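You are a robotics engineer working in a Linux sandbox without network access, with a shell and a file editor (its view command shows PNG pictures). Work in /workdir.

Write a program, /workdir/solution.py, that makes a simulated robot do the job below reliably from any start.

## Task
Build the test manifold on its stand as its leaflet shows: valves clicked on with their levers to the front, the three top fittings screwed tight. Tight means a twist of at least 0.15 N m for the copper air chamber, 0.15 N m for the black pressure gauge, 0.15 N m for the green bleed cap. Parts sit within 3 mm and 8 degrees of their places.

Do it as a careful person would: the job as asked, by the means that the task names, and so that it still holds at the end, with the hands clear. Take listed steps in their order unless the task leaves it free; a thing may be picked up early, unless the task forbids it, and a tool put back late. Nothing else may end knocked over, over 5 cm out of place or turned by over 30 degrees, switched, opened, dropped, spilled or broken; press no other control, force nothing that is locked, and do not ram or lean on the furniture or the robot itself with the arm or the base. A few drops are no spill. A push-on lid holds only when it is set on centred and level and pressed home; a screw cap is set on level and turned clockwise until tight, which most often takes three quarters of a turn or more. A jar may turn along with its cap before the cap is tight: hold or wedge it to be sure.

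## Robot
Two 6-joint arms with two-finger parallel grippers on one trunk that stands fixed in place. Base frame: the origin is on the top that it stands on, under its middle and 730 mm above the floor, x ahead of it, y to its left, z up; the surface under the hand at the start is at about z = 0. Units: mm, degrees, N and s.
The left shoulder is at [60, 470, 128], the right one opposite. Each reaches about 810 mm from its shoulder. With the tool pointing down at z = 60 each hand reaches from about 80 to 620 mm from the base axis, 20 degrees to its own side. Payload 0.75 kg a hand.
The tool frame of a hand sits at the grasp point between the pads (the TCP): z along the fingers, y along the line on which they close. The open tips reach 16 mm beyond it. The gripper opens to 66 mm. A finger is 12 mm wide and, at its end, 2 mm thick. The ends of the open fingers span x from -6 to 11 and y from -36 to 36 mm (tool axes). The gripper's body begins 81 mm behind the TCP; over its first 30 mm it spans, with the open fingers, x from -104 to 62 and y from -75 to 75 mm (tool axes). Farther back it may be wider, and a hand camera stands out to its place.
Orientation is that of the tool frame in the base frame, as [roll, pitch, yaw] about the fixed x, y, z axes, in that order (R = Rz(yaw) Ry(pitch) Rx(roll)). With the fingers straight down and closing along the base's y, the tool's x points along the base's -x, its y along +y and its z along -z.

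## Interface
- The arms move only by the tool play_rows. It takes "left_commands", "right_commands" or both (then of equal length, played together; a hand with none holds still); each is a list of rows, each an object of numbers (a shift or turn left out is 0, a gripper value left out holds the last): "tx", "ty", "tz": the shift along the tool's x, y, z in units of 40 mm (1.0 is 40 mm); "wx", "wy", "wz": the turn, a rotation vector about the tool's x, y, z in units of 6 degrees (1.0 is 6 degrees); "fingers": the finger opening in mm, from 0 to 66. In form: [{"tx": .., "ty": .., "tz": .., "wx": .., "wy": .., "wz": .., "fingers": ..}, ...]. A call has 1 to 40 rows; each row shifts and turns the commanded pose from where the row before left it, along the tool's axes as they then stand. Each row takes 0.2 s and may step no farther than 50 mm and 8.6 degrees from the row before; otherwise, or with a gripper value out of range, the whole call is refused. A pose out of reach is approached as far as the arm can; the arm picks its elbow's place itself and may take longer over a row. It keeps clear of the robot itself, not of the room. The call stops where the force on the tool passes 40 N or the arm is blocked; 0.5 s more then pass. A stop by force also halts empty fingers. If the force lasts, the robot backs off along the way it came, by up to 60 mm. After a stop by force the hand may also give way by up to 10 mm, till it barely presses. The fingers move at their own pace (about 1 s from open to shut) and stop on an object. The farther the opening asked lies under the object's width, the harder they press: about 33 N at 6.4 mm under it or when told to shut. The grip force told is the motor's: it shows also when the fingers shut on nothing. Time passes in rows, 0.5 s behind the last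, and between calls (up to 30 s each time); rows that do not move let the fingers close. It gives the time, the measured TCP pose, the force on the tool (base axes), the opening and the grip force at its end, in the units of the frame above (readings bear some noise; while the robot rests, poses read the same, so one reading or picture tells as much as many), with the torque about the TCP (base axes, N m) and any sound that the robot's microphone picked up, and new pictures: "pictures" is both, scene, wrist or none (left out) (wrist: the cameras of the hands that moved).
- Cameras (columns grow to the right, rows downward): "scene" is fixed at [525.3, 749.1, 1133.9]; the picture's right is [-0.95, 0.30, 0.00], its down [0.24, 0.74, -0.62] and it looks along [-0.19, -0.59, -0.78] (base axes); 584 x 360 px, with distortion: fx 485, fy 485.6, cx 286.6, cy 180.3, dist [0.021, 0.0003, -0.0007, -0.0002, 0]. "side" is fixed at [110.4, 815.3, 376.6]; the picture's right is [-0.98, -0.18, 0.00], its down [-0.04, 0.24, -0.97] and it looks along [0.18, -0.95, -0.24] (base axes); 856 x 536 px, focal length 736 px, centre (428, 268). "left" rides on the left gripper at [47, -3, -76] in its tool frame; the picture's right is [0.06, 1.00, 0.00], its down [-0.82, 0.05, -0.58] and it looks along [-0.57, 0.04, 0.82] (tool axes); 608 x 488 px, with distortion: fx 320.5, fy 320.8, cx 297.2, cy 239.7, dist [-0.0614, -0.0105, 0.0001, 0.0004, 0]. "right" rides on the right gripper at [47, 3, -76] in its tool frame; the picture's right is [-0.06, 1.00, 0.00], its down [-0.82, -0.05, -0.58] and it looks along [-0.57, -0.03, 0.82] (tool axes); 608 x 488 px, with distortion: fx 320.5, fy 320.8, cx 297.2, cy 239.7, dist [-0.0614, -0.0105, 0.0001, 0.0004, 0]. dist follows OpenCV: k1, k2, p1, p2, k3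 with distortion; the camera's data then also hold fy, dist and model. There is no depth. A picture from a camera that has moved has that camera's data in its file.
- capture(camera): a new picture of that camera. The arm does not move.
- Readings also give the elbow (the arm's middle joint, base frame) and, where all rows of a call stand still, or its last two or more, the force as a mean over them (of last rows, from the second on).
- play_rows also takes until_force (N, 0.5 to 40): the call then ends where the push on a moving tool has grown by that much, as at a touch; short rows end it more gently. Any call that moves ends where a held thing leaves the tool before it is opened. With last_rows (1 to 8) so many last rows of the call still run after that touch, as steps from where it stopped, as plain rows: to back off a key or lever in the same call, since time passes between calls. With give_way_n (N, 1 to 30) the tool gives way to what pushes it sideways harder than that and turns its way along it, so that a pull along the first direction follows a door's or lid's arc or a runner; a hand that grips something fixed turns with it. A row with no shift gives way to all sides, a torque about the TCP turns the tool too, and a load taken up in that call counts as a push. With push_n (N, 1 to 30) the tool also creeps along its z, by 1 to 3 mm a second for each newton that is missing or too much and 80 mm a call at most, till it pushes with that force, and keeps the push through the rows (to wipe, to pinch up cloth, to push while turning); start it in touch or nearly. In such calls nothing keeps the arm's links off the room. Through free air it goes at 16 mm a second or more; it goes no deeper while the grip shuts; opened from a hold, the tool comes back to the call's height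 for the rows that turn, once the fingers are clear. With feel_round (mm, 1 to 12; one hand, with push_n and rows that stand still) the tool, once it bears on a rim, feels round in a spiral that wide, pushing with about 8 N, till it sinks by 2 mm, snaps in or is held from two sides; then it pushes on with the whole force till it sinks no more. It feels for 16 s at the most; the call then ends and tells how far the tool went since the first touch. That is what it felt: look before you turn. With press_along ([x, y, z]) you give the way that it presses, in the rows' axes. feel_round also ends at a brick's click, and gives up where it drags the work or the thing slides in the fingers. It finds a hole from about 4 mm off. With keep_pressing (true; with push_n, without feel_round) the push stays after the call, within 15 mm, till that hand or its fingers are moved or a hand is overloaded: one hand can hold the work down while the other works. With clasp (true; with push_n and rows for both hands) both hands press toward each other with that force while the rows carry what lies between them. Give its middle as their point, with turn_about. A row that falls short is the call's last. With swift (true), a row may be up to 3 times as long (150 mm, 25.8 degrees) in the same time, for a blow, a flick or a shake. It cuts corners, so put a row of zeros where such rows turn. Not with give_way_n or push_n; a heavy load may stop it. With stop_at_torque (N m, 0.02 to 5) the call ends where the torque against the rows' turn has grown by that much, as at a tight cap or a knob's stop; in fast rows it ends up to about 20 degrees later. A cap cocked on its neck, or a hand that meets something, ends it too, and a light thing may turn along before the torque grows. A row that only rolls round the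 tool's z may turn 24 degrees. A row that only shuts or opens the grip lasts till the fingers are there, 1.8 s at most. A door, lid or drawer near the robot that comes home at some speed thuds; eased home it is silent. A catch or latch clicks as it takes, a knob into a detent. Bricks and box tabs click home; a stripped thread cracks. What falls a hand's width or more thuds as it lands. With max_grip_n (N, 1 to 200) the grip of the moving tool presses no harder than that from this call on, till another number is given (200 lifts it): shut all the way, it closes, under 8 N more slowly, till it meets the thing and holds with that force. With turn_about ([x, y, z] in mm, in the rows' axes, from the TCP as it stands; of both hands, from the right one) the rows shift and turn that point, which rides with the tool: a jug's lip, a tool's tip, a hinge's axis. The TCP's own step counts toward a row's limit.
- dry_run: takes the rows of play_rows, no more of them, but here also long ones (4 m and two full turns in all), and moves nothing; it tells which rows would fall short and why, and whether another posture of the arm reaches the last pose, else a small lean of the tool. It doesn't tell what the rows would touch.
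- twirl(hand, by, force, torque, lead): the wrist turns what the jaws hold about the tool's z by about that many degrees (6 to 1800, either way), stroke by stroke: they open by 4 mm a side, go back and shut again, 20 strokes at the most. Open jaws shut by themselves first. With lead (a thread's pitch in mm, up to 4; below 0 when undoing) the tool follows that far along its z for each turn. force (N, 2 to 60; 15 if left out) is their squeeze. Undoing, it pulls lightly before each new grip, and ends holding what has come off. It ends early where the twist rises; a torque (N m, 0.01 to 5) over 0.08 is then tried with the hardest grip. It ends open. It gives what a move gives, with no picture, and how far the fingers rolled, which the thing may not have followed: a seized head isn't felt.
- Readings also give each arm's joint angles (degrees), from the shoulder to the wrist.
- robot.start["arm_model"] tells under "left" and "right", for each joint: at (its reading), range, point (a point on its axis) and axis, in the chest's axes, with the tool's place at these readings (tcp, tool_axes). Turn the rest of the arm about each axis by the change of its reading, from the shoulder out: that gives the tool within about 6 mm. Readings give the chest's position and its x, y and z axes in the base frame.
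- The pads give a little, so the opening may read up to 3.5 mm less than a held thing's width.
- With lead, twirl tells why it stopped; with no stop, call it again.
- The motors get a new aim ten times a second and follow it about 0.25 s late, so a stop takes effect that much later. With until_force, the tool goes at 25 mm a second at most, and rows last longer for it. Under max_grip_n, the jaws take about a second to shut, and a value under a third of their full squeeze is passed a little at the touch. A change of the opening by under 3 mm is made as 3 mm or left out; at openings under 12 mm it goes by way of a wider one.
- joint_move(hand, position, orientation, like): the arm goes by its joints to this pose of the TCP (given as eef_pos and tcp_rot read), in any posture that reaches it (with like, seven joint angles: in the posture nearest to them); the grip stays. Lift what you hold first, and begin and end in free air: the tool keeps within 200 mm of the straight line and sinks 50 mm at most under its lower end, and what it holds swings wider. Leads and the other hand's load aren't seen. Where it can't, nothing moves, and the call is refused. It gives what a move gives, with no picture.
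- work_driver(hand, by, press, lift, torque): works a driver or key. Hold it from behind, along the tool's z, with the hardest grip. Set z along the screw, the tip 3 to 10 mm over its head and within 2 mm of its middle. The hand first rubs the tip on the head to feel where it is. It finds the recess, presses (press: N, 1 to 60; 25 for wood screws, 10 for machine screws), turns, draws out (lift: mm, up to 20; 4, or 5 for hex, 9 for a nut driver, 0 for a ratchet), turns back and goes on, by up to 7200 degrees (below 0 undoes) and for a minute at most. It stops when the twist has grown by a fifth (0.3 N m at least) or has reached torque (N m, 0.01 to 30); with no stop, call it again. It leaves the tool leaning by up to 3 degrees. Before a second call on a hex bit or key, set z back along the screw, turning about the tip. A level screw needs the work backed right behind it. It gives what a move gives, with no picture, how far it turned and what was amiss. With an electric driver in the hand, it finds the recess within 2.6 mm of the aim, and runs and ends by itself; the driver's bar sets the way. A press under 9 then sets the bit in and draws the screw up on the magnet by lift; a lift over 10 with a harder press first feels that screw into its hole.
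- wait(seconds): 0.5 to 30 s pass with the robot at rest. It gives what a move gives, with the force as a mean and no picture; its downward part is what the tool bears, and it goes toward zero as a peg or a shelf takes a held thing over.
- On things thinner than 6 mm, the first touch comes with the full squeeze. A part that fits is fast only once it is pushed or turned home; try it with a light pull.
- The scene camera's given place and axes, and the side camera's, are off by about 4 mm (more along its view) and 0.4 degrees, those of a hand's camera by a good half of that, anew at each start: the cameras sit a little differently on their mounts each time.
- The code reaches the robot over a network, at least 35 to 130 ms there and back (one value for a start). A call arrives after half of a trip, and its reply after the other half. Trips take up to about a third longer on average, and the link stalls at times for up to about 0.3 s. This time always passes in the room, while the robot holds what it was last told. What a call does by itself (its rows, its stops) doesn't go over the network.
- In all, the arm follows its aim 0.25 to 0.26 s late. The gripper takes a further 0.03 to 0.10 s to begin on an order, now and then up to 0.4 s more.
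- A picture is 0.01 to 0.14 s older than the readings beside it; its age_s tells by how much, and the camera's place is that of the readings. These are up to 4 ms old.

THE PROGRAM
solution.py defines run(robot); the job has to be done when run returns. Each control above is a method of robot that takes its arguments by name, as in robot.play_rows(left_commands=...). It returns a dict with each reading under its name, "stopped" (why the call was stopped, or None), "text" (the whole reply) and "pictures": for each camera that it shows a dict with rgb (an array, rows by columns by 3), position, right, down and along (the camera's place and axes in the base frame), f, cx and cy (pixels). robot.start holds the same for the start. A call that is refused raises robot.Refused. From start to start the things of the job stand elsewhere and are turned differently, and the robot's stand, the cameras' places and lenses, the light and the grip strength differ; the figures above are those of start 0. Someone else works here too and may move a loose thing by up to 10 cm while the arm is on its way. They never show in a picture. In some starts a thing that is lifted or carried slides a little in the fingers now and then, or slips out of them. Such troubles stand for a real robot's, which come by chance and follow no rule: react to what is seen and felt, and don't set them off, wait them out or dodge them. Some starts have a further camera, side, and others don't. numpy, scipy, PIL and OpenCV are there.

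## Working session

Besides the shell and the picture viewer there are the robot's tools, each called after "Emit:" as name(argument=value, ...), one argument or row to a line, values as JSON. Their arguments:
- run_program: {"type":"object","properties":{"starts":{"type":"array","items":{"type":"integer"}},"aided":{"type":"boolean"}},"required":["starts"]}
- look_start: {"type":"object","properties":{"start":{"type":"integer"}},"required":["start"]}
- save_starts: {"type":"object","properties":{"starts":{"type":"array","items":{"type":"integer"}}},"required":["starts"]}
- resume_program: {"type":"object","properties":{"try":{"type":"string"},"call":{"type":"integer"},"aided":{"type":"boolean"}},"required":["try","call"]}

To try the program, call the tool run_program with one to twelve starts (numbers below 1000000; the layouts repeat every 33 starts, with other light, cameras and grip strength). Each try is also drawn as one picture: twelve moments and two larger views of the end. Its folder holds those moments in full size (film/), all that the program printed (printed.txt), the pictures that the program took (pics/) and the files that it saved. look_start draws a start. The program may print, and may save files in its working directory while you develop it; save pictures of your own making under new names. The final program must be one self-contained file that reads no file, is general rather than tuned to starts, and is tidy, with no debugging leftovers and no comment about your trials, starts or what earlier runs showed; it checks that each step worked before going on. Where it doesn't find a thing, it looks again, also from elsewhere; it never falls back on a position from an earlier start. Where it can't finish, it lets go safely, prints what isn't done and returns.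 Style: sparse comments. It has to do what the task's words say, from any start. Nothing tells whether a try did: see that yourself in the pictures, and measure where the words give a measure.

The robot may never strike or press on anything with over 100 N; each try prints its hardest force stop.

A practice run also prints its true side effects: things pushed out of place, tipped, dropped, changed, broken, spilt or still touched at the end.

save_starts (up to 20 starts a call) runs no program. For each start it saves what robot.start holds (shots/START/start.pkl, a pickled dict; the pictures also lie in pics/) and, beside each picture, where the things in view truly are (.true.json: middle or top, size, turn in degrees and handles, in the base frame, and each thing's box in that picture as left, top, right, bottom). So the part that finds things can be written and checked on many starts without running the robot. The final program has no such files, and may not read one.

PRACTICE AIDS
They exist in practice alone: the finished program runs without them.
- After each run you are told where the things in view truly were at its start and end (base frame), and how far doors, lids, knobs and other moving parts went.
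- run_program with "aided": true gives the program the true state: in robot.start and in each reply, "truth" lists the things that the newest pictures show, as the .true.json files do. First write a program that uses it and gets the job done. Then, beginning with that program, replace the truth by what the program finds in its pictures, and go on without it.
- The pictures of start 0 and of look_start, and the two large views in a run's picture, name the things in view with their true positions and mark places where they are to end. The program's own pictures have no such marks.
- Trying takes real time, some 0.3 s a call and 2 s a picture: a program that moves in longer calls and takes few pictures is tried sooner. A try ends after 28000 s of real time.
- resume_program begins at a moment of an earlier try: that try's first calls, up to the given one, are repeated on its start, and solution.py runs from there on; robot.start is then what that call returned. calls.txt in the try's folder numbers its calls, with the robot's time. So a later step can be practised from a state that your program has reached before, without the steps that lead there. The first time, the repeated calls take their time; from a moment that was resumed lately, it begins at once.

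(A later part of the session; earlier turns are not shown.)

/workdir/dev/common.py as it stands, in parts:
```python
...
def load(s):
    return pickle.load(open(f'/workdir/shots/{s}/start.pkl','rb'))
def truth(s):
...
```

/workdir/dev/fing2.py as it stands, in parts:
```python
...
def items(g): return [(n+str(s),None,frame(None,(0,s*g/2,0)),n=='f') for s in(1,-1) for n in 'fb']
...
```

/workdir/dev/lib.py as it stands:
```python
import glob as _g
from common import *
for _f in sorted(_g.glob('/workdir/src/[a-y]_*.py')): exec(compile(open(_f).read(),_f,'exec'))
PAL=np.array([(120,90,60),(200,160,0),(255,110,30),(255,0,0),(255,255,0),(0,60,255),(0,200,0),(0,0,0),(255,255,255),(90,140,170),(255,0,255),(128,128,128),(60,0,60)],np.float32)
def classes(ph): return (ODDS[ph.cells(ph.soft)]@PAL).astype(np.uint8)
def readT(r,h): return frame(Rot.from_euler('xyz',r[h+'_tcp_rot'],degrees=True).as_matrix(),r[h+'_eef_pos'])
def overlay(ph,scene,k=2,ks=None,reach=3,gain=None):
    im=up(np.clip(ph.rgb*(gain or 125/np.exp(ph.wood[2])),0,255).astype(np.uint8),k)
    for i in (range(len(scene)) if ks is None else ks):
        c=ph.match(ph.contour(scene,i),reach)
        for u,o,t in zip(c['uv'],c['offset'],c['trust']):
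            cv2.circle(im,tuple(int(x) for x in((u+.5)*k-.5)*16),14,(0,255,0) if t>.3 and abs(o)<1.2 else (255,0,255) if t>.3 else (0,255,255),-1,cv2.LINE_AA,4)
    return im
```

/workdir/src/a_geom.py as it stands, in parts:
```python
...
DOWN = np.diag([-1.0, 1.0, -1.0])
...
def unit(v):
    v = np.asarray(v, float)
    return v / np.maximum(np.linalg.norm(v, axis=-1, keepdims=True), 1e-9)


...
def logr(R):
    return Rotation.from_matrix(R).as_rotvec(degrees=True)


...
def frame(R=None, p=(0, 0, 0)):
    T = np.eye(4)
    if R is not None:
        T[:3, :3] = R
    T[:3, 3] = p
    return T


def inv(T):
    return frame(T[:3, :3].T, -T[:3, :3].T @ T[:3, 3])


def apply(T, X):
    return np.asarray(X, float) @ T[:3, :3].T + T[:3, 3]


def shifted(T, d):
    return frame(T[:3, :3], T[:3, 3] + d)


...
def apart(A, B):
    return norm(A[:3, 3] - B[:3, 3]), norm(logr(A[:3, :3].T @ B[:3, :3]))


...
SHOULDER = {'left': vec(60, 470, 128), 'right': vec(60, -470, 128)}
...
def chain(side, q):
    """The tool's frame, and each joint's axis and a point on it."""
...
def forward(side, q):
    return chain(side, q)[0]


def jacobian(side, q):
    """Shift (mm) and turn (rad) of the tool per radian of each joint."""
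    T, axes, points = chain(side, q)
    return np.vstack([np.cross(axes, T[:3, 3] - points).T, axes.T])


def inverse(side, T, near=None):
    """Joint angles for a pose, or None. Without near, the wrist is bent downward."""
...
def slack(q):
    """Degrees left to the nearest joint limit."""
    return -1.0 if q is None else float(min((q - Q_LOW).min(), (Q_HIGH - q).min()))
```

```bash
cd /workdir/dev; cat > armfit2.py <<'EOF'
from lib import *
D=pickle.load(open('arm.pkl','rb'))
def torque(h,q):
    T,ax,pt=chain(h,q)
    ms=[(0.8,(pt[1]+pt[2])/2,2),(0.7,(pt[2]+pt[3])/2,4),(0.8,T[:3,3]-T[:3,2]*110-T[:3,0]*10,6)]
    t=np.zeros(6)
    for m,c,n in ms:
        for j in range(n): t[j]+=ax[j]@np.cross(c-pt[j],[0,0,-9.81*m])/1000
    return t
def feats(h,q,dq,use):
    J=jacobian(h,q)*np.pi/180;T=forward(h,q);J[3:]*=180/np.pi
    F=[J];S=[[3]*6]
    def sk(v): return np.array([[0,-v[2],v[1]],[v[2],0,-v[0]],[-v[1],v[0],0]])
    if 'base' in use:
        B=np.eye(6);B[:3,3:]=-sk(T[:3,3]-SHOULDER[h])*np.pi/180;F.append(B);S.append([10,10,10,2,2,2])
    if 'baset' in use: F.append(np.eye(6)[:,:3]);S.append([10]*3)
    if 'tool' in use:
        B=np.zeros((6,6));B[:3,:3]=T[:3,:3];B[3:,3:]=T[:3,:3];F.append(B);S.append([2,2,2,1,1,1])
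    if 'grav' in use: F.append((J*torque(h,q))[:,1:5]);S.append([1,1,2,2])
    if 'back' in use: F.append(J*np.sign(dq));S.append([.3]*6)
    if 'gsign' in use: F.append((J*np.tanh(torque(h,q)*20))[:,1:5]);S.append([.3]*4)
    if 'scale' in use: F.append(J*(q-[np.sign(-SHOULDER[h][1])*40,0,90,0,80,0])/57);S.append([1]*6)
    if 'len' in use:
        _,ax,pt=chain(h,q);B=np.zeros((6,2));B[:3,0]=unit(pt[2]-pt[1]);B[:3,1]=unit(pt[3]-pt[2]);F.append(B);S.append([3,3])
    return np.hstack(F),np.concatenate(S)
if __name__=='__main__':
  for use in ([],['tool'],['baset'],['base'],['base','tool'],['baset','tool'],['base','tool','grav'],['base','tool','back'],['base','tool','scale'],['base','tool','len'],['base','tool','gsign']):
    R=[];X=[]
    for s in (10,23,28):
        for h in SHOULDER:
            d=[x for x in D if x[0]==s and x[1]==h]
            A=np.array([feats(h,x[2],x[3],use)[0] for x in d]);S=feats(h,d[0][2],d[0][3],use)[1]
            E=np.array([np.r_[x[4][:3],np.degrees(x[4][3:])] for x in d]);w=np.ones(len(d));sg=np.array([1,1,1,.2,.2,.2])
            for it in range(6):
                W=(w[:,None]/sg).ravel();M=A.reshape(-1,len(S))*W[:,None]
                x=np.linalg.solve(M.T@M+np.diag(1/S**2.),M.T@(E.ravel()*W));r=E-A@x
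                w=1/np.sqrt(1+((r/sg)**2).mean(1)/2)
            R.append(r);X.append(x)
    print(use,1.48*np.median(np.abs(np.concatenate(R)),0))
    if use in(['baset'],['base','tool'],['base','tool','grav']): print(np.array(X).round(1))
EOF
python armfit2.py
```

```text
[] [1.3  1.25 1.22 0.2  0.24 0.2 ]
['tool'] [1.02 0.94 1.19 0.17 0.21 0.14]
['baset'] [0.53 0.46 0.62 0.14 0.17 0.08]
[[  0.5  -0.    0.   -2.   -1.4   5.1  -3.6   2.9   1. ]
 [ -0.3   0.1  -0.2   0.7   1.8   0.2   5.2  -1.3   0.1]
 [  0.8   0.3  -0.2  -2.2   0.    1.8  -0.9   1.6   3.1]
 [ -1.3   0.1  -0.2   4.6   0.7   3.9   2.4  -5.3   0.6]
 [  0.5   0.1   0.1  -1.6  -3.6   3.3 -11.8   2.6   2.8]
 [  1.    0.3  -0.1  -3.4  -0.5   3.3  -1.9   2.2   0.9]]
['base'] [0.5  0.47 0.58 0.14 0.14 0.09]
['base', 'tool'] [0.47 0.33 0.51 0.1  0.12 0.06]
[[  0.4   0.1   0.   -2.   -1.3   4.6  -4.1   2.1   0.3  -0.1  -0.1   0.2   0.1   0.2  -0.5  -0.1  -0.1   0.5]
 [ -0.1   0.2  -0.2   0.6   1.9   0.3   5.7  -1.1  -0.6   0.2  -0.1  -0.1  -0.2   0.4  -0.5  -0.2  -0.1   0. ]
 [  0.5   0.4  -0.   -2.4  -0.    1.6   0.    0.9   1.3   0.   -0.4   0.2   0.4   0.2  -1.6  -0.1   0.2   0.2]
 [ -1.   -0.1  -0.1   4.2   0.7   3.4   1.1  -3.5   0.2   0.3   0.3  -0.4  -0.6  -0.   -0.4  -0.1   0.1   0.4]
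 [  0.3   0.2   0.1  -1.7  -3.6   2.9 -11.2   2.1   1.5  -0.2  -0.2   0.2  -0.2   0.1  -0.8   0.   -0.1   0.3]
 [  0.7   0.1  -0.1  -3.3  -0.5   3.   -1.4   2.    0.7  -0.2   0.    0.3  -0.1   0.2  -0.4   0.   -0.1   0.3]]
['baset', 'tool'] [0.47 0.38 0.63 0.11 0.13 0.06]
['base', 'tool', 'grav'] [0.43 0.31 0.47 0.1  0.11 0.06]
[[  0.4   0.2  -0.6  -2.   -1.3   4.6  -4.3   2.4   0.6  -0.1  -0.1   0.2   0.1   0.2  -0.4  -0.1  -0.1   0.5  -0.    0.2  -0.   -0.1]
 [ -0.1   0.1   0.2   0.6   1.9   0.3   5.9  -0.9  -0.8   0.2  -0.1  -0.1  -0.1   0.4  -0.7  -0.2  -0.1   0.    0.   -0.1   0.    0.1]
 [  0.5   0.3  -0.6  -2.4  -0.    1.6   0.2   0.8   1.4  -0.1  -0.4   0.2   0.4   0.1  -1.3  -0.1   0.2   0.2   0.    0.2   0.2  -0.2]
 [ -1.   -0.2   0.8   4.3   0.7   3.4   1.7  -3.4  -0.5   0.3   0.2  -0.4  -0.5  -0.1  -0.9  -0.1   0.1   0.4   0.   -0.2  -0.   -0.4]
 [  0.4   0.1   0.3  -1.7  -3.5   2.9 -11.4   2.2   1.1   0.   -0.1   0.2  -0.1   0.1  -1.2   0.   -0.1   0.3  -0.   -0.1  -0.2  -0.1]
 [  0.7   0.2  -0.2  -3.3  -0.5   3.   -1.4   2.    1.   -0.1  -0.    0.3  -0.2   0.2  -0.2   0.   -0.    0.3   0.    0.    0.1   0. ]]
['base', 'tool', 'back'] [0.45 0.31 0.54 0.1  0.12 0.06]
['base', 'tool', 'scale'] [0.45 0.31 0.48 0.1  0.11 0.06]
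['base', 'tool', 'len'] [0.45 0.3  0.51 0.1  0.12 0.06]
['base', 'tool', 'gsign'] [0.47 0.32 0.51 0.1  0.12 0.06]
```

```bash
cd /workdir/dev
cat stiff2.py; python stiff2.py; cat > t.py <<'EOF'
from armfit2 import *
X=np.array([[0.5,-0.,0.,-2.,-1.4,5.1,-3.6,2.9,1.],[-0.3,0.1,-0.2,0.7,1.8,0.2,5.2,-1.3,0.1],[0.8,0.3,-0.2,-2.2,0.,1.8,-0.9,1.6,3.1],[-1.3,0.1,-0.2,4.6,0.7,3.9,2.4,-5.3,0.6],[0.5,0.1,0.1,-1.6,-3.6,3.3,-11.8,2.6,2.8],[1.,0.3,-0.1,-3.4,-0.5,3.3,-1.9,2.2,0.9]])
k=0
for s in (10,23,28):
    st=load(s)
    for h in SHOULDER:
        q=inverse(h,readT(st,h));print(s,h,feats(h,q,q,['baset'])[0]@X[k]);k+=1
EOF
python t.py
```

```text
import sys; sys.path.insert(0,'/workdir/src')
from common import *
from a_geom import *
from scipy.optimize import least_squares
def read(r,h): return frame(Rot.from_euler('xyz',r[h+'_tcp_rot'],degrees=True).as_matrix(),r[h+'_eef_pos'])
def grav(h,q):
    T,ax,pt=chain(h,q)
    B=[pt[2]-pt[1],pt[3]-pt[2],T[:3,2]*200,T[:3,0]*200]  # lever vectors
    G=np.zeros((6,4))
    for j in range(6):
        for k,b in enumerate(B):
            if (k==0 and j<=1) or (k==1 and j<=2) or k>=2: G[j,k]=np.cross(b,-EZ)@ax[j]/1000
    return G
for s in (10,23,28):
  st,L=pickle.load(open(f'../runs/005_start{s}/log.pkl','rb'))
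  for h in ('left','right'):
    D=[(q0,q1,r) for hh,q0,q1,r in L if hh==h]
    def build(x):
        o=[]
        for q0,q1,r in D:
            q=inverse(h,read(r,h),q1);qc=inverse(h,shifted(forward(h,q1),x),q1)
            if qc is None or q is None: continue
            o.append((qc-q,np.tanh((q1-q0)/.5),grav(h,q),q,r))
        return o
    def fit(x,ret=False):
        o=build(x);out=[];co=[]
        for j in range(6):
            y=np.array([a[0][j] for a in o]);A=np.array([[a[1][j],a[2][j]@[.6,.6,.6,0],a[2][j,3]] for a in o])
            c=np.linalg.lstsq(A,y,rcond=1e-4)[0];out.append(y-A@c);co.append(c)
        return (np.array(co),np.array(out),o) if ret else np.concatenate(out)
    x=least_squares(fit,np.zeros(3),diff_step=None,x_scale=1).x
    co,out,o=fit(x,True)
    print(s,h,'init off',x.round(1),'dead',co[:,0].round(2),'sag',co[:,1].round(2),co[:,2].round(2),'res',out.std(1).round(2))
    # force model
    A=[];y=[]
    for e,sg,G,q,r in o:
        J=jacobian(h,q)[:3]/1000
        A.append(-np.linalg.pinv(J.T)@np.c_[np.diag(e),G@[.6,.6,.6,0]]);y.append(r[h+'_mean force'])
    A=np.concatenate(A);y=np.concatenate(y);c=np.linalg.lstsq(A,y,rcond=None)[0];print('    K',c.round(2),np.std(y),np.std(y-A@c))
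    A=[];y=[]
    for e,sg,G,q,r in o:
        J=jacobian(h,q);J[:3]/=1000
        A.append((-np.linalg.inv(J.T)@np.c_[np.diag(e),G@[.6,.6,.6,0]])[:3]);y.append(r[h+'_mean force'])
    A=np.concatenate(A);y=np.concatenate(y);c=np.linalg.lstsq(A,y,rcond=None)[0];print('    K6',c.round(2),np.std(y),np.std(y-A@c))
10 left init off [1.8 1.7 7.8] dead [0.25 0.57 0.45 0.09 0.08 0.37] sag [ 0.   -3.47 -2.24 -4.6  -4.61  0.  ] [0.   0.54 0.32 0.31 0.43 0.15] res [0.13 0.29 0.35 0.22 0.24 0.26]
    K [0.28 1.27 2.06 0.48 1.69 0.   4.09] 2.2839375775413457 1.3766865893701303
    K6 [ 0.05  0.54  0.62 -0.03 -1.42  0.    2.2 ] 2.2839375775413457 1.1871458207951135
10 right init off [ 2.4 -2.6  8.5] dead [0.24 0.47 0.52 0.17 0.11 0.2 ] sag [ 0.   -2.75 -3.2  -1.82 -3.45  0.  ] [ 0.    0.39  0.18 -0.03  0.76 -1.05] res [0.14 0.29 0.31 0.18 0.2  0.2 ]
    K [ 0.15  1.21  1.82  0.22  0.75 -0.    3.53] 2.0973840995460336 1.2442353939263167
    K6 [ 0.03  0.48  0.5   0.41 -0.77 -0.17  1.54] 2.0973840995460336 1.060707908401305
23 left init off [2.9 0.6 7.8] dead [0.27 0.52 0.47 0.13 0.02 0.29] sag [ 0.   -2.85 -3.98 -5.91 -2.68  0.  ] [ 0.   -0.3   0.9   0.47 -0.08  0.35] res [0.22 0.4  0.48 0.15 0.31 0.26]
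    K [ 0.06  1.31  1.01  0.1   0.53 -0.    3.71] 2.2228714979470166 1.6274906310657102
    K6 [ 0.23  0.46  0.18  0.13 -0.82 -0.21  0.63] 2.2228714979470166 1.7073180614522945
23 right init off [ 2.4 -3.2  8.7] dead [0.33 0.4  0.35 0.09 0.06 0.37] sag [ 0.   -2.8  -2.58 -2.23 -0.21  0.  ] [ 0.    1.01 -0.27 -0.09 -0.98 -1.07] res [0.31 0.29 0.27 0.19 0.28 0.29]
    K [-0.09  0.81  1.24  0.11  0.41 -0.    2.27] 1.481042077694098 1.1037889878357887
    K6 [ 0.07  0.58  0.65 -0.15 -0.12 -0.02  1.36] 1.481042077694098 0.9780940477192174
28 left init off [0.9 0.9 7.2] dead [0.28 0.49 0.41 0.15 0.11 0.3 ] sag [ 0.   -2.95 -2.94 -4.45 -5.71  0.  ] [ 0.    0.19  1.86  0.41 -0.01 -0.81] res [0.14 0.33 0.39 0.18 0.22 0.25]
    K [-0.11  1.16  1.43 -0.89  1.06  0.    3.31] 1.9656357265586646 1.1289988611163755
    K6 [ 0.21  0.3   0.26  0.37 -0.58 -0.27  0.73] 1.9656357265586646 1.460901370852728
28 right init off [ 2.7 -2.6  7.6] dead [0.24 0.41 0.36 0.18 0.12 0.3 ] sag [ 0.   -2.47 -1.66 -0.32 -1.97  0.  ] [ 0.    0.32  0.52 -0.7  -0.14  0.01] res [0.18 0.27 0.3  0.21 0.24 0.22]
    K [-0.01  0.95  1.68  0.16  1.24 -0.    2.08] 1.6546553956625114 1.1737719129642348
    K6 [-0.    0.23  0.35  0.11 -0.93  0.01  0.73] 1.6546553956625114 1.2919271869645454
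10 left [-2.99 -2.79  0.88 -2.39  0.82 -4.84]
10 right [ 1.76 -5.68  0.47 -0.93  1.58 -0.37]
23 left [-1.73 -0.6   2.02 -1.34  1.79 -1.09]
23 right [-2.68 -3.74  0.85  2.15  3.94 -4.4 ]
28 left [-3.06 -6.47  1.37 -3.33 -1.79 -2.83]
28 right [ 2.61  1.97 -1.03 -1.83 -2.92 -2.75]
```

```bash
cd /workdir/dev; python -c "
from common import *
for s in (23,10,28):
  print(s)
  for t in truth(s): print('  ',t['name'],t['centre'],t.get('size'),t['yaw'],t['tilt'])
"; cat > exp_act.py <<'EOF'
import pickle
def read(r,h):
    return frame(Rotation.from_euler('xyz',r[h+'_tcp_rot'],degrees=True).as_matrix(),r[h+'_eef_pos'])
def to_rows(path):
    out=[]
    for A,B in zip(path,path[1:]):
        D=inv(A)@B; t=D[:3,3]/40; w=logr(D[:3,:3])/6
        out.append(dict(tx=t[0],ty=t[1],tz=t[2],wx=w[0],wy=w[1],wz=w[2]))
    return out
CORN=np.array([[x,y,z] for x in(-104,62) for y in(-75,75) for z in(-81,-130)]+[[0,36,16],[0,-36,16]])
def safe(h,q):
    if slack(q)<8 or abs(q[4])<20: return False
    T=forward(h,q);X=apply(T,CORN)
    return X[:,2].min()>(135 if X[:,1].max()>100 else 105) and (X[:,0]-np.minimum(X[:,2],265)*0.6).max()<500 and np.hypot(X[:,0]+20,X[:,1]).min()>130 and X[:,1].max()<150
def run(robot):
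    log=[];h='right';rng=np.random.default_rng(1)
    robot.joint_move(hand='left',position=[340,470,280],orientation=[180,0,180])
    r=robot.joint_move(hand=h,position=[330,-250,200],orientation=[180,0,180]);cmd=frame(DOWN,(330,-250,200))
    def note(tag): log.append((tag,cmd.copy(),{k:v for k,v in r.items() if k!='pictures'}))
    note('jm')
    def play(P,tag,**k):
        nonlocal r,cmd
        rw=to_rows(P)
        if 'fingers' in k: rw[0]['fingers']=k.pop('fingers')
        for i in range(0,len(rw),40):
            r=robot.play_rows(right_commands=rw[i:i+40],pictures='none',**k)
        cmd=P[-1];note(tag)
    def go(q1,tag):
        q0=inverse(h,cmd);n=1
        while True:
            P=[forward(h,q0+(q1-q0)*s) for s in np.linspace(0,1,n+1)]
            if all(apart(a,b)[0]<45 and apart(a,b)[1]<8.2 for a,b in zip(P,P[1:])):break
            n+=1
        play(P,tag)
    for i in range(4): play([cmd,cmd],'still')
    for sgn in [1]*10+[-1]*14:
        go(inverse(h,cmd)+sgn*.12,'step')
    for i in range(3): play([cmd,cmd,cmd],'still')
    k=0
    while k<24:
        q0=inverse(h,cmd);q1=q0+rng.normal(0,[25,25,25,35,35,50])
        if all(safe(h,q0+(q1-q0)*s) for s in np.linspace(.1,1,10)) and abs(q1[3])<110 and abs(q1[5])<130:
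            go(q1,'rand');play([cmd,cmd,cmd],'rstill');k+=1
    r=robot.joint_move(hand=h,position=[200,-200,150],orientation=[180,0,180]);cmd=frame(DOWN,(200,-200,150));note('jm')
    def line(d,n): return [shifted(cmd,np.array(d,float)*s) for s in np.linspace(0,1,n+1)]
    play(line((0,0,-110),5),'down',fingers=10)
    for i in range(10): play(line((0,0,-3),1)+[shifted(cmd,(0,0,-3))]*2,'press')
    for i in range(5): play(line((0,0,6),1)+[shifted(cmd,(0,0,6))]*2,'release')
    play(line((0,0,-60),15),'until',until_force=6)
    for i in range(2): play([cmd]*3,'still')
    play(line((0,0,30),3),'up');play([cmd]*3,'still')
    play(line((0,0,-28),3),'down')
    play([cmd]*16,'push',push_n=15)
    for i in range(2): play([cmd]*3,'still')
    play(line((0,0,30),3),'up');play([cmd]*3,'still')
    pickle.dump(log,open('log.pkl','wb'))
EOF
cat ../src/a_geom.py exp_act.py > ../solution.py
```

```text
23
   copper pipe [432.0, 207.0, 62.0] [16.0, 16.0, 100.0] -105.0 0
   copper pipe [378.0, 221.0, 62.0] [16.0, 16.0, 100.0] -105.0 0
   copper pipe [324.0, 235.0, 62.0] [16.0, 16.0, 100.0] -105.0 0
   foam pipe sleeve [521.0, 213.0, 16.0] [34.0, 34.0, 54.0] -95.0 90
   foam pipe sleeve [430.0, 298.0, 16.0] [34.0, 34.0, 54.0] -17.0 90
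   brass header [149.0, -86.0, 32.0] [200.0, 27.0, 64.0] 109.0 0
   red shut-off valve [378.0, 157.0, 26.0] [32.0, 45.0, 70.0] 134.0 90
   yellow shut-off valve [278.0, 189.0, 26.0] [32.0, 45.0, 70.0] 58.0 90
   blue shut-off valve [459.0, 123.0, 20.0] [32.0, 45.0, 70.0] -67.0 77
   copper air chamber [281.0, -336.0, 26.0] [27.0, 27.0, 77.0] -37.0 90
   black pressure gauge [185.0, -298.0, 19.0] [50.0, 50.0, 38.0] -166.0 0
   green bleed cap [344.0, -444.0, 26.0] [30.0, 30.0, 28.0] 69.0 0
   pipe peg board [311.0, 197.0, 15.0] [150.0, 290.0, 30.0] -105.0 0
   blue touch-up pot [355.0, 375.0, 24.0] [50.0, 50.0, 47.0] -90.0 0
   red key box [260.0, 375.0, 15.0] [42.0, 70.0, 30.0] -87.0 0
   owners label [470.0, 385.0, 75.0] [76.0, 114.0, 0.0] -90.0 0
10
   copper pipe [504.0, 169.0, 62.0] [16.0, 16.0, 100.0] -93.0 0
   copper pipe [448.0, 172.0, 62.0] [16.0, 16.0, 100.0] -93.0 0
   copper pipe [392.0, 174.0, 62.0] [16.0, 16.0, 100.0] -93.0 0
   foam pipe sleeve [172.0, 41.0, 27.0] [34.0, 34.0, 54.0] 141.0 0
   foam pipe sleeve [257.0, 215.0, 39.0] [34.0, 34.0, 54.0] 80.0 0
   brass header [452.0, -74.0, 32.0] [200.0, 27.0, 64.0] -75.0 0
   red shut-off valve [331.0, 103.0, 26.0] [32.0, 45.0, 70.0] -177.0 90
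   yellow shut-off valve [177.0, 128.0, 14.0] [32.0, 45.0, 70.0] 85.0 90
   blue shut-off valve [483.0, 88.0, 47.0] [32.0, 45.0, 70.0] -93.0 0
   copper air chamber [133.0, -266.0, 18.0] [27.0, 27.0, 77.0] 124.0 98
   black pressure gauge [270.0, -50.0, 19.0] [50.0, 50.0, 38.0] 45.0 0
   green bleed cap [170.0, -115.0, 14.0] [30.0, 30.0, 28.0] 89.0 0
   pipe peg board [387.0, 135.0, 15.0] [150.0, 290.0, 30.0] -93.0 0
   blue touch-up pot [355.0, 375.0, 24.0] [50.0, 50.0, 47.0] -90.0 0
   fittings peg board [291.0, -347.0, 11.0] [150.0, 290.0, 21.0] -105.0 0
   owners label [470.0, 385.0, 75.0] [76.0, 114.0, 0.0] -90.0 0
28
   copper pipe [393.0, 238.0, 62.0] [16.0, 16.0, 100.0] -73.0 0
   copper pipe [339.0, 221.0, 62.0] [16.0, 16.0, 100.0] -73.0 0
   copper pipe [286.0, 205.0, 62.0] [16.0, 16.0, 100.0] -73.0 0
   foam pipe sleeve [148.0, 246.0, 16.0] [34.0, 34.0, 54.0] 19.0 90
   foam pipe sleeve [260.0, -76.0, 27.0] [34.0, 34.0, 54.0] 123.0 0
   brass header [375.0, -457.0, 32.0] [200.0, 27.0, 64.0] -161.0 0
   red shut-off valve [349.0, 94.0, 22.0] [32.0, 45.0, 70.0] -85.0 86
   yellow shut-off valve [154.0, 60.0, 19.0] [32.0, 45.0, 70.0] -121.0 103
   blue shut-off valve [401.0, 155.0, 47.0] [32.0, 45.0, 70.0] -73.0 0
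   copper air chamber [480.0, -228.0, 18.0] [27.0, 27.0, 77.0] -174.0 99
   black pressure gauge [247.0, -174.0, 19.0] [50.0, 50.0, 38.0] 21.0 0
   green bleed cap [497.0, -95.0, 14.0] [30.0, 30.0, 28.0] 44.0 0
   owners label [470.0, 385.0, 75.0] [76.0, 114.0, 0.0] -90.0 0
   blue touch-up pot [355.0, 375.0, 24.0] [50.0, 50.0, 47.0] -90.0 0
   pipe peg board [295.0, 166.0, 15.0] [150.0, 290.0, 30.0] -73.0 0
   red key box [260.0, 375.0, 15.0] [42.0, 70.0, 30.0] -87.0 0
```

```bash
cd /workdir/dev; sed -i 's/\[200,-200,150\]/[240,-195,150]/; s/(200,-200,150)/(240,-195,150)/' exp_act.py; cat ../src/a_geom.py exp_act.py > ../solution.py
```

```text
(no output)
```

Emit:
run_program(
  starts=[10],
)

```text
start 10: the program ran to its end; ended at 133 s after 109 calls; force stops 0; side effects: none; picture: runs/008_start10/film.png
truly, at the start (base frame, mm): copper pipe middle [504.0, 169.0, 62.0], turned -93.0 degrees; copper pipe middle [448.0, 172.0, 62.0], turned -93.0 degrees; copper pipe middle [392.0, 174.0, 62.0], turned -93.0 degrees; foam pipe sleeve middle [172.0, 41.0, 27.0], turned 141.0 degrees; foam pipe sleeve middle [257.0, 215.0, 39.0], turned 80.0 degrees; brass header middle [452.0, -74.0, 32.0], turned -75.0 degrees; red shut-off valve middle [331.0, 103.0, 26.0], turned -177.0 degrees; yellow shut-off valve middle [177.0, 128.0, 14.0], turned 85.0 degrees; blue shut-off valve middle [483.0, 88.0, 47.0], turned -93.0 degrees; copper air chamber middle [133.0, -266.0, 18.0], turned 124.0 degrees; black pressure gauge middle [270.0, -50.0, 19.0], turned 45.0 degrees; green bleed cap middle [170.0, -115.0, 14.0], turned 89.0 degrees; pipe peg board middle [387.0, 135.0, 15.0], turned -93.0 degrees; blue touch-up pot middle [355.0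, 375.0, 24.0], turned -90.0 degrees; fittings peg board middle [291.0, -347.0, 11.0], turned -105.0 degrees; owners label middle [470.0, 385.0, 75.0], turned -90.0 degrees
truly, at the end (base frame, mm): copper pipe middle [504.0, 169.0, 62.0], turned -93.0 degrees; copper pipe middle [448.0, 172.0, 62.0], turned -93.0 degrees; copper pipe middle [392.0, 174.0, 62.0], turned -93.0 degrees; foam pipe sleeve middle [172.0, 41.0, 27.0], turned 141.0 degrees; foam pipe sleeve middle [257.0, 215.0, 39.0], turned 80.0 degrees; brass header middle [452.0, -74.0, 32.0], turned -75.0 degrees; red shut-off valve middle [331.0, 103.0, 26.0], turned -177.0 degrees; yellow shut-off valve middle [177.0, 128.0, 14.0], turned 85.0 degrees; blue shut-off valve middle [483.0, 88.0, 47.0], turned -93.0 degrees; copper air chamber middle [133.0, -266.0, 18.0], turned 124.0 degrees; black pressure gauge middle [270.0, -50.0, 19.0], turned 45.0 degrees; green bleed cap middle [170.0, -115.0, 14.0], turned 89.0 degrees; green touch-up pot middle [355.0, 465.0, 24.0], turned -90.0 degrees; owners label middle [470.0, 385.0, 75.0], turned -90.0 degrees; blue touch-up pot middle [355.0, 375.0, 24.0], turned -90.0 degrees; yellow knob box middle [260.0, 465.0, 18.0], turned -87.0 degrees
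```

```bash
cd /workdir/dev; ls ../runs; cat > t.py <<'EOF'
from lib import *
import glob
L=pickle.load(open(sorted(glob.glob('../runs/*_start10/log.pkl'))[-1],'rb'));h='right'
for tag,c,r in L:
    if tag in('rand','rstill'): continue
    T=readT(r,h);q=inverse(h,T);qc=inverse(h,c)
    print('%-7s'%tag,'%.1f'%r['time'],qc-q,T[:3,3],np.array(r.get(h+'_mean force',r[h+'_ft_force'])),r[h+'_ft_torque'],r['stopped'] or '')
print(L[-6][2]['text']);print(L[-11][2]['text'][:600])
EOF
python t.py
```

```text
003_start0
004_start22
005_start10
005_start23
005_start28
006_start23
007_start23
008_start10
jm      3.4 [-0.32 -1.47  0.26 -0.06 -0.29 -0.1 ] [ 330.  -247.2  192.4] [3.1 1.9 0.5] [-0.01, -0.04, -0.03] 
still   4.2 [-0.31 -1.37  0.06 -0.06 -0.19 -0.09] [ 329.6 -247.6  192. ] [2.36 1.99 0.82] [0.0, 0.03, -0.01] 
still   5.0 [-0.31 -1.34  0.03 -0.06 -0.19 -0.09] [ 329.5 -247.7  192. ] [2.22 2.31 0.89] [-0.01, 0.05, -0.04] 
still   5.8 [-0.28 -1.3  -0.04 -0.06 -0.16 -0.06] [ 329.4 -248.   191.9] [2.39 2.17 0.91] [0.01, 0.06, -0.02] 
still   6.6 [-0.28 -1.27 -0.09 -0.06 -0.14 -0.06] [ 329.3 -248.1  191.8] [2.16 2.07 1.04] [-0.01, 0.04, -0.01] 
step    7.4 [-0.16 -1.18 -0.14  0.05  0.17 -0.04] [ 329.3 -248.1  190.8] [3.3 1.9 0.2] [-0.01, 0.05, 0.0] 
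step    8.2 [-0.02 -1.   -0.09  0.14 -0.05  0.11] [ 328.1 -249.1  190.8] [ 0.7  1.9 -0.1] [0.04, 0.03, -0.04] 
step    9.0 [ 0.1  -0.91 -0.32  0.05  0.36  0.25] [ 327.3 -248.8  188.8] [2.6 1.4 1.1] [-0.02, -0.01, 0.04] 
step    9.8 [ 0.21 -0.77 -0.23  0.2   0.21  0.36] [ 326.5 -249.5  188.8] [1.8 0.5 0.6] [0.0, -0.05, 0.05] 
step    10.6 [ 0.29 -0.7  -0.06  0.08 -0.11  0.38] [ 324.8 -249.5  188.8] [0.6 0.9 1. ] [-0.05, -0.02, 0.01] 
step    11.5 [ 0.31 -0.54 -0.18  0.05  0.19  0.42] [ 323.8 -248.9  187.8] [0.4 0.2 0.6] [-0.03, -0.01, 0.04] 
step    12.3 [ 0.42 -0.49 -0.09  0.06  0.11  0.54] [ 322.9 -249.   187.3] [0.3 0.8 0.3] [-0.03, 0.02, 0.0] 
step    13.1 [ 0.37 -0.35 -0.11  0.05 -0.08  0.32] [ 320.7 -249.   186.8] [ 0.6 -0.8  1. ] [0.04, 0.0, 0.07] 
step    14.0 [ 0.21 -0.18 -0.32  0.23  0.26  0.15] [ 319.2 -248.3  185.4] [ 1.1 -0.1  1.2] [-0.03, 0.01, 0.0] 
step    14.8 [ 0.35 -0.16 -0.19  0.1   0.04  0.23] [ 317.9 -248.4  184.9] [ 0.3 -0.6  0.5] [0.02, 0.0, 0.03] 
step    15.6 [ 0.23 -0.33 -0.31 -0.01 -0.19  0.01] [ 317.7 -248.6  184.7] [-0.3 -0.3  1.1] [-0.05, 0.06, 0.03] 
step    16.4 [ 0.1  -0.46 -0.46 -0.02  0.03 -0.14] [ 318.7 -248.2  184.4] [ 0.9 -0.5  0.7] [0.02, 0.02, 0.01] 
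step    17.2 [ 0.02 -0.57 -0.59 -0.2  -0.16 -0.21] [ 318.5 -248.4  184.4] [-1.8 -0.4 -1. ] [0.02, 0.01, -0.02] 
step    18.0 [-0.13 -0.68 -0.72 -0.17 -0.27 -0.27] [ 318.7 -248.7  184.4] [-1.  -0.3 -0.7] [0.02, -0.01, -0.03] 
step    18.8 [-0.24 -0.81 -0.79 -0.19  0.   -0.4 ] [ 320.2 -248.   184.5] [-1.   0.5 -0.1] [0.0, 0.01, -0.02] 
step    19.6 [-0.28 -0.95 -0.88 -0.24  0.09 -0.35] [ 321.3 -248.   184.5] [ 0.7  0.2 -0.7] [-0.01, 0.02, -0.02] 
step    20.4 [-0.25 -1.06 -1.01 -0.21 -0.02 -0.24] [ 322.2 -249.1  184.5] [-1.4 -0.4 -2.1] [0.02, 0.04, -0.05] 
step    21.2 [-0.32 -1.16 -0.91  0.09 -0.2  -0.26] [ 323.9 -250.   185.7] [-0.1  0.5 -1.9] [0.01, 0.04, -0.02] 
step    22.1 [-0.32 -1.32 -0.7  -0.05 -0.33 -0.17] [ 325.4 -249.6  187.1] [-0.1  0.2 -1.6] [0.0, -0.04, -0.02] 
step    22.9 [-0.29 -1.14 -0.84 -0.08 -0.02 -0.06] [ 327.  -249.8  188.8] [ 0.7  1.  -1.2] [0.01, 0.03, 0.0] 
step    23.7 [-0.26 -1.25 -0.9  -0.2  -0.2   0.06] [ 327.6 -250.5  189.1] [-0.8  1.2 -1.7] [0.03, -0.07, 0.01] 
step    24.5 [-0.35 -1.15 -0.86 -0.17 -0.06 -0.05] [ 329.1 -250.2  191.3] [-0.4  0.7 -0.4] [0.01, 0.03, -0.02] 
step    25.3 [-0.26 -1.23 -0.83 -0.02 -0.2  -0.19] [ 330.9 -251.6  192.3] [ 0.6  2.1 -1.8] [0.0, 0.0, -0.03] 
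step    26.1 [-0.26 -1.24 -0.92 -0.09 -0.23 -0.1 ] [ 331.7 -252.1  193.1] [ 0.  -0.6 -1.5] [0.0, -0.03, -0.01] 
still   27.1 [-0.27 -1.21 -0.89 -0.03 -0.21 -0.12] [ 331.9 -252.1  193.4] [-0.31  0.49 -1.6 ] [-0.04, -0.03, -0.02] 
still   28.3 [-0.2  -1.21 -0.82 -0.1  -0.22 -0.04] [ 332.2 -252.1  193.8] [ 0.25  0.68 -1.31] [0.04, -0.02, -0.04] 
still   29.3 [-0.18 -1.23 -0.74 -0.1  -0.28 -0.02] [ 332.4 -252.1  194.1] [ 0.01  0.44 -1.67] [0.06, -0.05, -0.01] 
jm      106.5 [ -2.05 -47.07  86.58   3.62 -50.24  -9.15] [320.6 -59.1 230.2] [-4.1 -7.4 -5.1] [0.73, -0.49, 0.0] 
down    108.6 [ -2.06 -37.63  98.94   3.63 -71.49  -9.07] [321.  -58.3 232.1] [-2.5 -3.6 -2.3] [0.1, -0.08, -0.03] stopped in row 5 (right hand): the arm was blocked; the commanded pose is now the measured one
press   109.8 [ -2.04 -37.89 100.33   4.4  -72.23  -9.13] [324.  -57.8 231.9] [-2.5  -4.56 -2.72] [0.27, -0.17, 0.0] 
press   110.6 [ -2.05 -37.61 100.7    4.4  -72.89  -9.13] [324.  -57.7 231.9] [-2.4 -5.  -3.1] [0.23, -0.14, 0.02] 
press   111.8 [ -2.07 -37.43 101.12   4.45 -73.35  -9.14] [324.5 -56.8 231. ] [-0.34 -0.67 -0.37] [0.18, -0.05, 0.04] 
press   112.7 [ -2.08 -36.95 101.11   4.45 -73.82  -9.16] [324.4 -56.8 230.9] [-0.8  0.5 -0.2] [0.17, -0.08, -0.01] 
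press   113.8 [ -2.08 -36.62 100.81   4.71 -74.3   -8.85] [325.  -57.4 228.4] [-0.81 -1.   -0.21] [0.12, -0.07, 0.01] 
press   114.7 [ -2.09 -36.18 100.91   4.7  -74.83  -8.86] [324.9 -57.4 228.4] [0.4 0.  0.3] [0.06, -0.01, -0.05] 
press   115.9 [ -2.09 -35.78 101.05   4.7  -75.37  -8.87] [324.9 -57.3 228.2] [-0.86 -0.95 -0.07] [0.04, -0.03, 0.01] 
press   116.7 [ -2.11 -35.7  101.8    4.76 -76.3   -8.84] [324.9 -57.2 228.1] [-1.4 -1.   0.3] [0.02, 0.01, -0.01] 
press   117.9 [ -2.09 -36.21 102.84   4.66 -76.65  -8.88] [326.6 -54.2 223.7] [-3.01 -4.93 -3.06] [0.38, -0.28, 0.04] 
press   118.7 [ -2.09 -35.8  103.01   4.66 -77.23  -8.88] [326.6 -54.2 223.7] [-3.  -3.8 -3.4] [0.36, -0.28, 0.02] 
release 119.6 [ -2.1  -36.94 103.22   4.63 -75.98  -8.91] [327.3 -52.8 223.1] [ 1.1  1.5 -0.5] [0.28, -0.22, 0.06] 
release 120.4 [ -2.09 -37.59 102.95   4.6  -74.75  -8.91] [327.4 -52.7 224.7] [-2.6 -4.1 -3.7] [0.61, -0.4, 0.08] 
release 121.2 [ -2.13 -38.56 103.97   4.66 -73.58  -8.92] [328.3 -50.9 228.9] [-3.4 -4.6 -3.5] [0.94, -0.58, 0.08] 
release 122.3 [ -2.1  -39.46 102.19   4.78 -72.7   -8.83] [327.5 -53.2 222.1] [2.6 4.6 0.1] [0.31, -0.29, 0.01] 
release 123.1 [ -2.12 -39.51 101.94   4.67 -71.13  -8.82] [327.4 -52.6 228.5] [-3.2 -4.4 -4. ] [0.72, -0.47, 0.02] 
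until   124.1 [ -2.12 -31.39 103.68   4.65 -82.74  -8.72] [326.3 -54.3 221.1] [ 2.9  2.1 -0.2] [0.18, -0.14, -0.01] 
still   125.1 [ -2.12 -31.48 103.9    4.65 -82.86  -8.71] [326.3 -54.3 221.3] [2.12 3.19 0.37] [0.26, -0.14, 0.02] 
still   126.1 [ -2.12 -31.38 103.73   4.65 -82.8   -8.72] [326.2 -54.4 221.4] [2.18 3.14 0.  ] [0.21, -0.15, -0.01] 
up      127.0 [ -2.13 -35.44 103.66   4.64 -76.83  -8.76] [327.1 -52.7 229.3] [-1.1 -2.2 -3. ] [0.64, -0.39, 0.02] 
still   128.0 [ -2.13 -35.44 103.66   4.64 -76.83  -8.76] [327.1 -52.7 229.3] [-1.73 -2.86 -2.66] [0.64, -0.42, 0.05] 
down    128.8 [ -2.15 -31.78 103.58   4.67 -82.56  -8.72] [325.8 -54.7 220.4] [2.6 4.3 2. ] [0.04, -0.06, 0.0] 
push    129.6 [ -2.16 -31.74 103.32   4.68 -82.57  -8.63] [325.5 -55.  219.7] [2.7 5.5 1.5] [-0.03, 0.0, -0.03] 
still   130.6 [ -2.16 -31.69 103.26   4.68 -82.55  -8.63] [325.5 -55.1 219.8] [2.97 4.8  1.57] [0.03, 0.01, 0.01] 
still   131.6 [ -2.16 -31.69 103.27   4.67 -82.56  -8.63] [325.4 -55.1 219.9] [2.98 4.41 1.36] [-0.04, 0.03, 0.01] 
up      132.4 [ -2.15 -35.68 102.97   4.65 -76.66  -8.65] [326.2 -53.9 227.3] [-2.2 -5.3 -4.2] [0.48, -0.34, 0.04] 
still   133.4 [ -2.12 -35.99 103.76   4.63 -77.04  -8.6 ] [326.4 -53.8 228.1] [-2.53 -4.23 -3.72] [0.47, -0.31, 0.0] 
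time: 128.8
left_eef_pos: [339.7, 470.2, 275.1]
left_tcp_rot: [179.8, -1.0, -179.9]
left_ft_force: [0.0, 0.2, 0.2]
left_ft_torque: [0.02, 0.01, 0.02]
left_finger_gap: 66.0
left_finger_force: 0.1
left_joint angles: [0.1, -13.8, 0.0, 95.9, -0.2, 99.0, 0.1]
left_elbow: [46.1, 470.0, 434.0]
right_eef_pos: [325.8, -54.7, 220.4]
right_tcp_rot: [-168.5, -0.5, 171.1]
right_ft_force: [2.6, 4.3, 2.0]
right_ft_torque: [0.04, -0.06, 0.0]
right_finger_gap: 9.5
right_finger_force: 0.1
right_joint angles: [-121.1, -68.0, 0.0, 1.7, 175.4, 124.5, 65.4]
right_elbow: [192.0, -251.0, 296.0]
right hand out of reach, approached as far as the arm can: row 1 (row 1: joint 3, 4, 5 at its end (1 is at the shoulder); short by 7.0 mm and 0.0 degrees)
right joints allow a turn about the tool's z of: [110.0, -240.0]
chest position: [0.0, 0.0, 127.9]
chest axes: [[1.0, 0.0, 0.0], [0.0, 1.0, 0.0], [0.0, 0.0, 1.0]]
stops so far: 1
time: 124.1
left_eef_pos: [339.8, 470.2, 275.1]
left_tcp_rot: [179.8, -1.0, -179.9]
left_ft_force: [-0.3, -0.4, 0.5]
left_ft_torque: [0.0, 0.01, 0.03]
left_finger_gap: 66.0
left_finger_force: 0.1
left_joint angles: [0.1, -13.8, 0.0, 95.9, -0.2, 99.0, 0.1]
left_elbow: [46.1, 470.0, 434.0]
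right_eef_pos: [326.3, -54.3, 221.1]
right_tcp_rot: [-168.8, -0.4, 171.1]
right_ft_force: [2.9, 2.1, -0.2]
right_ft_torque: [0.18, -0.14, -0.01]
right_finger_gap: 9.5
right_finger_force: 0.0
right_joint angles: [-121.1, -68.0, 0.0, 1.9, 175.4, 124.4, 65.5]
right_elbow: [192.0, -250.9, 295.9]
right hand out of 
```

```bash
cd /workdir/dev; cat > t.py <<'EOF'
from lib import *
from armfit2 import torque
L=pickle.load(open('../runs/008_start10/log.pkl','rb'));h='right'
print([l for l in L if l[0]=='jm'][1][2]['text'][330:])
prev=None;A=[]
for tag,c,r in L:
    T=readT(r,h);q=inverse(h,T);qc=inverse(h,c)
    if tag=='rand': d=qc-prev;e0=qc-q
    if tag=='rstill':
        J=jacobian(h,q);J[:3]/=1000
        tau=J.T@np.r_[r[h+'_mean force'],r[h+'_ft_torque']]
        print(np.sign(d),e0,qc-q,torque(h,q)[1:5],tau);A.append((np.sign(d),e0,qc-q,torque(h,q),tau))
    prev=qc
A=np.array(A)
for j in range(6):
  for k in (1,2):
    M=np.c_[A[:,0,j],-A[:,3,j]];c=np.linalg.lstsq(M,A[:,k,j],rcond=None)[0];print(j,c,np.std(A[:,k,j]-M@c).round(2),end=' | ')
  M=np.c_[A[:,2,j],A[:,3,j]];c=np.linalg.lstsq(M,A[:,4,j],rcond=None)[0];print(c,np.std(A[:,4,j]-M@c).round(2))
EOF
python t.py
```

```text
_tcp_rot: [-168.9, -1.3, 171.0]
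right_ft_force: [-4.1, -7.4, -5.1]
right_ft_torque: [0.73, -0.49, 0.0]
right_finger_gap: 66.0
right_finger_force: 0.1
right_joint angles: [-121.2, -65.9, 0.0, -0.3, 176.4, 124.6, 65.9]
right_elbow: [188.9, -257.1, 304.9]
chest position: [0.0, 0.0, 127.9]
chest axes: [[1.0, 0.0, 0.0], [0.0, 1.0, 0.0], [0.0, 0.0, 1.0]]
[ 1.  1.  1. -1.  1.  1.] [ 0.3  -0.07  0.14 -0.54  0.46  0.65] [ 0.32 -0.29  0.15 -0.27  0.21  0.45] [ 5.19  2.37  0.43 -0.52] [-0.01 -0.26 -0.21 -0.08 -0.02 -0.06]
[-1. -1. -1.  1.  1. -1.] [-0.24 -1.33 -0.89  0.06  0.22  0.11] [-0.27 -1.33 -0.84  0.05  0.17  0.1 ] [ 5.3   2.74  0.31 -0.45] [-0.02  0.39  0.23  0.1  -0.22  0.06]
[-1. -1.  1.  1. -1. -1.] [-0.5  -0.97  0.17  0.21 -0.64 -0.36] [-0.31 -0.86  0.04  0.03 -0.31 -0.08] [2.18 3.65 0.24 0.45] [ 0.26 -0.19 -0.95 -0.02 -0.53  0.05]
[-1. -1. -1.  1.  1. -1.] [-1.71 -0.61 -0.65  1.47 -0.53 -1.18] [-1.07 -0.36 -0.69  0.7  -0.34 -0.6 ] [-0.56  3.03  0.14  0.63] [ 0.14  0.43  0.75  0.22  0.31 -0.01]
[ 1.  1.  1. -1.  1. -1.] [ 0.26 -0.02  0.26 -0.57 -0.12 -0.41] [ 0.24 -0.13  0.18 -0.39 -0.16 -0.06] [1.66 3.33 0.46 0.14] [ 0.02 -0.27 -0.5  -0.21 -0.15  0.03]
[ 1. -1.  1. -1. -1. -1.] [-0.31 -0.29  0.13  0.31 -0.93 -0.84] [-0.35 -0.18  0.09  0.12 -0.79 -0.28] [-0.22  3.73  0.36  0.45] [ 0.02 -0.24 -0.82 -0.24 -0.31  0.01]
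[ 1.  1. -1. -1.  1. -1.] [-0.45  0.03 -0.8  -0.86 -0.36 -0.03] [-0.33 -0.07 -0.6  -0.65 -0.48  0.14] [-0.38  3.06  0.5   0.39] [0.01 0.02 0.6  0.35 0.3  0.05]
[ 1.  1. -1.  1.  1. -1.] [-0.11  0.12 -0.88  0.58  0.08  0.1 ] [-0.07  0.03 -0.6   0.4  -0.14  0.23] [0.06 1.84 0.33 0.55] [-0.09 -0.04  0.4   0.22  0.47  0.05]
[-1.  1. -1.  1. -1.  1.] [ 1.07 -0.82  1.58 -0.72 -0.47 -0.24] [ 0.53 -1.18  1.98 -0.26 -0.02 -0.75] [ 1.17  0.63 -0.17  0.67] [-0.04 -0.02 -0.02  0.12 -0.37 -0.04]
[ 1. -1.  1. -1. -1.  1.] [ 5.6  -1.02  1.25 -4.36 -2.05 -1.28] [ 5.84 -1.03  1.3  -4.69 -1.7  -1.17] [-0.51  0.81 -0.15  0.55] [-0.04  0.27 -0.06  0.09 -0.46 -0.02]
[ 1.  1.  1. -1.  1. -1.] [ 0.17 -0.3  -0.27 -0.24  0.03 -0.08] [ 0.18 -0.35 -0.18 -0.28 -0.06 -0.03] [4.49 2.71 0.52 0.46] [-0.21 -0.24 -0.07 -0.09  0.12  0.03]
[-1. -1. -1. -1.  1. -1.] [-0.69 -1.03 -0.31 -0.22 -0.12  0.28] [-0.73 -0.98 -0.26  0.   -0.11  0.32] [3.23 1.76 0.39 0.59] [0.18 0.39 0.2  0.14 0.02 0.02]
[ 1.  1.  1.  1. -1.  1.] [ 0.1  -1.35  0.85 -0.18 -0.7   1.21] [ 0.1  -1.33  0.87 -0.46 -0.69  1.19] [4.   2.5  0.43 0.55] [ 0.1   0.14 -0.05 -0.06 -0.28 -0.05]
[-1. -1. -1. -1. -1. -1.] [-2.99 -1.2   1.76  0.63 -1.15  2.39] [-2.32 -1.1   1.68  0.48 -0.87  2.11] [0.33 0.85 0.06 0.34] [-0.13 -0.48 -0.12 -0.07  0.31 -0.04]
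[-1.  1.  1.  1.  1. -1.] [ 0.4  -1.11  1.91  0.25  0.51 -1.41] [ 0.51 -1.18  1.92  0.48  0.57 -1.08] [ 0.47  0.76 -0.09  0.4 ] [ 0.02 -0.04 -0.09  0.16 -0.38  0.03]
[-1.  1. -1. -1.  1.  1.] [-0.3  -1.01  0.74  0.08 -0.18 -0.39] [-0.29 -1.04  0.79  0.1  -0.21 -0.41] [ 4.21  2.35 -0.45  0.53] [ 0.32 -0.15 -0.01  0.05  0.21  0.01]
[ 1. -1.  1. -1.  1. -1.] [ 1.23 -1.89  2.29 -1.86 -0.22 -1.7 ] [ 1.21 -1.85  2.24 -1.73 -0.26 -1.69] [ 3.99  2.85 -0.45  0.35] [-0.54 -0.87 -1.13  0.28 -0.74  0.04]
[ 1.  1. -1. -1.  1.  1.] [ 0.86 -4.09  7.17 -1.82 -1.88 -2.64] [ 0.82 -4.32  7.26 -1.71 -1.98 -2.96] [ 6.61  3.02 -0.44  0.33] [ 0.43  0.71  0.78 -0.09  0.73 -0.02]
[-1.  1.  1.  1. -1.  1.] [-0.04 -3.56  5.66 -1.09  1.18 -2.61] [-0.04 -3.55  5.65 -1.33  1.07 -2.67] [ 7.67  3.18 -0.68  0.2 ] [-0.59 -0.11 -0.23  0.22 -0.78 -0.02]
[ 1.  1. -1. -1. -1. -1.] [ 12.97  11.44   3.35  -8.36  -4.17 -66.46] [ 12.96  11.38   3.41  -8.36  -4.16 -66.55] [ 8.    3.26 -0.69  0.15] [ 0.32 -0.59 -0.21  0.17  0.36  0.02]
[-1.  1. -1.  1.  1. -1.] [ 12.3    1.6   16.68  -1.41  20.66 -71.65] [ 12.3    1.35  17.21  -1.49  20.75 -71.92] [ 8.51  3.24 -0.61  0.18] [ 0.26  0.96  0.47 -0.37  0.19  0.02]
[ 1. -1.  1. -1. -1. -1.] [ 33.43  -4.64  17.78 -16.89  -5.6  -79.86] [ 33.43  -4.33  16.91 -16.88  -5.82 -79.46] [ 8.47  3.25 -0.61  0.18] [ 0.33  0.94  0.45 -0.36  0.44  0.02]
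[-1. -1. -1.  1.  1. -1.] [-11.84 -36.1   14.96  -6.    18.43 -97.08] [-11.83 -36.11  15.02  -6.    18.43 -97.13] [ 8.48  3.24 -0.61  0.19] [ 0.31  0.75  0.36 -0.32  0.37  0.03]Traceback (most recent call last):
  File "/workdir/dev/t.py", line 8, in <module>
    if tag=='rand': d=qc-prev;e0=qc-q
                                 ~~^~
TypeError: unsupported operand type(s) for -: 'float' and 'NoneType'
```

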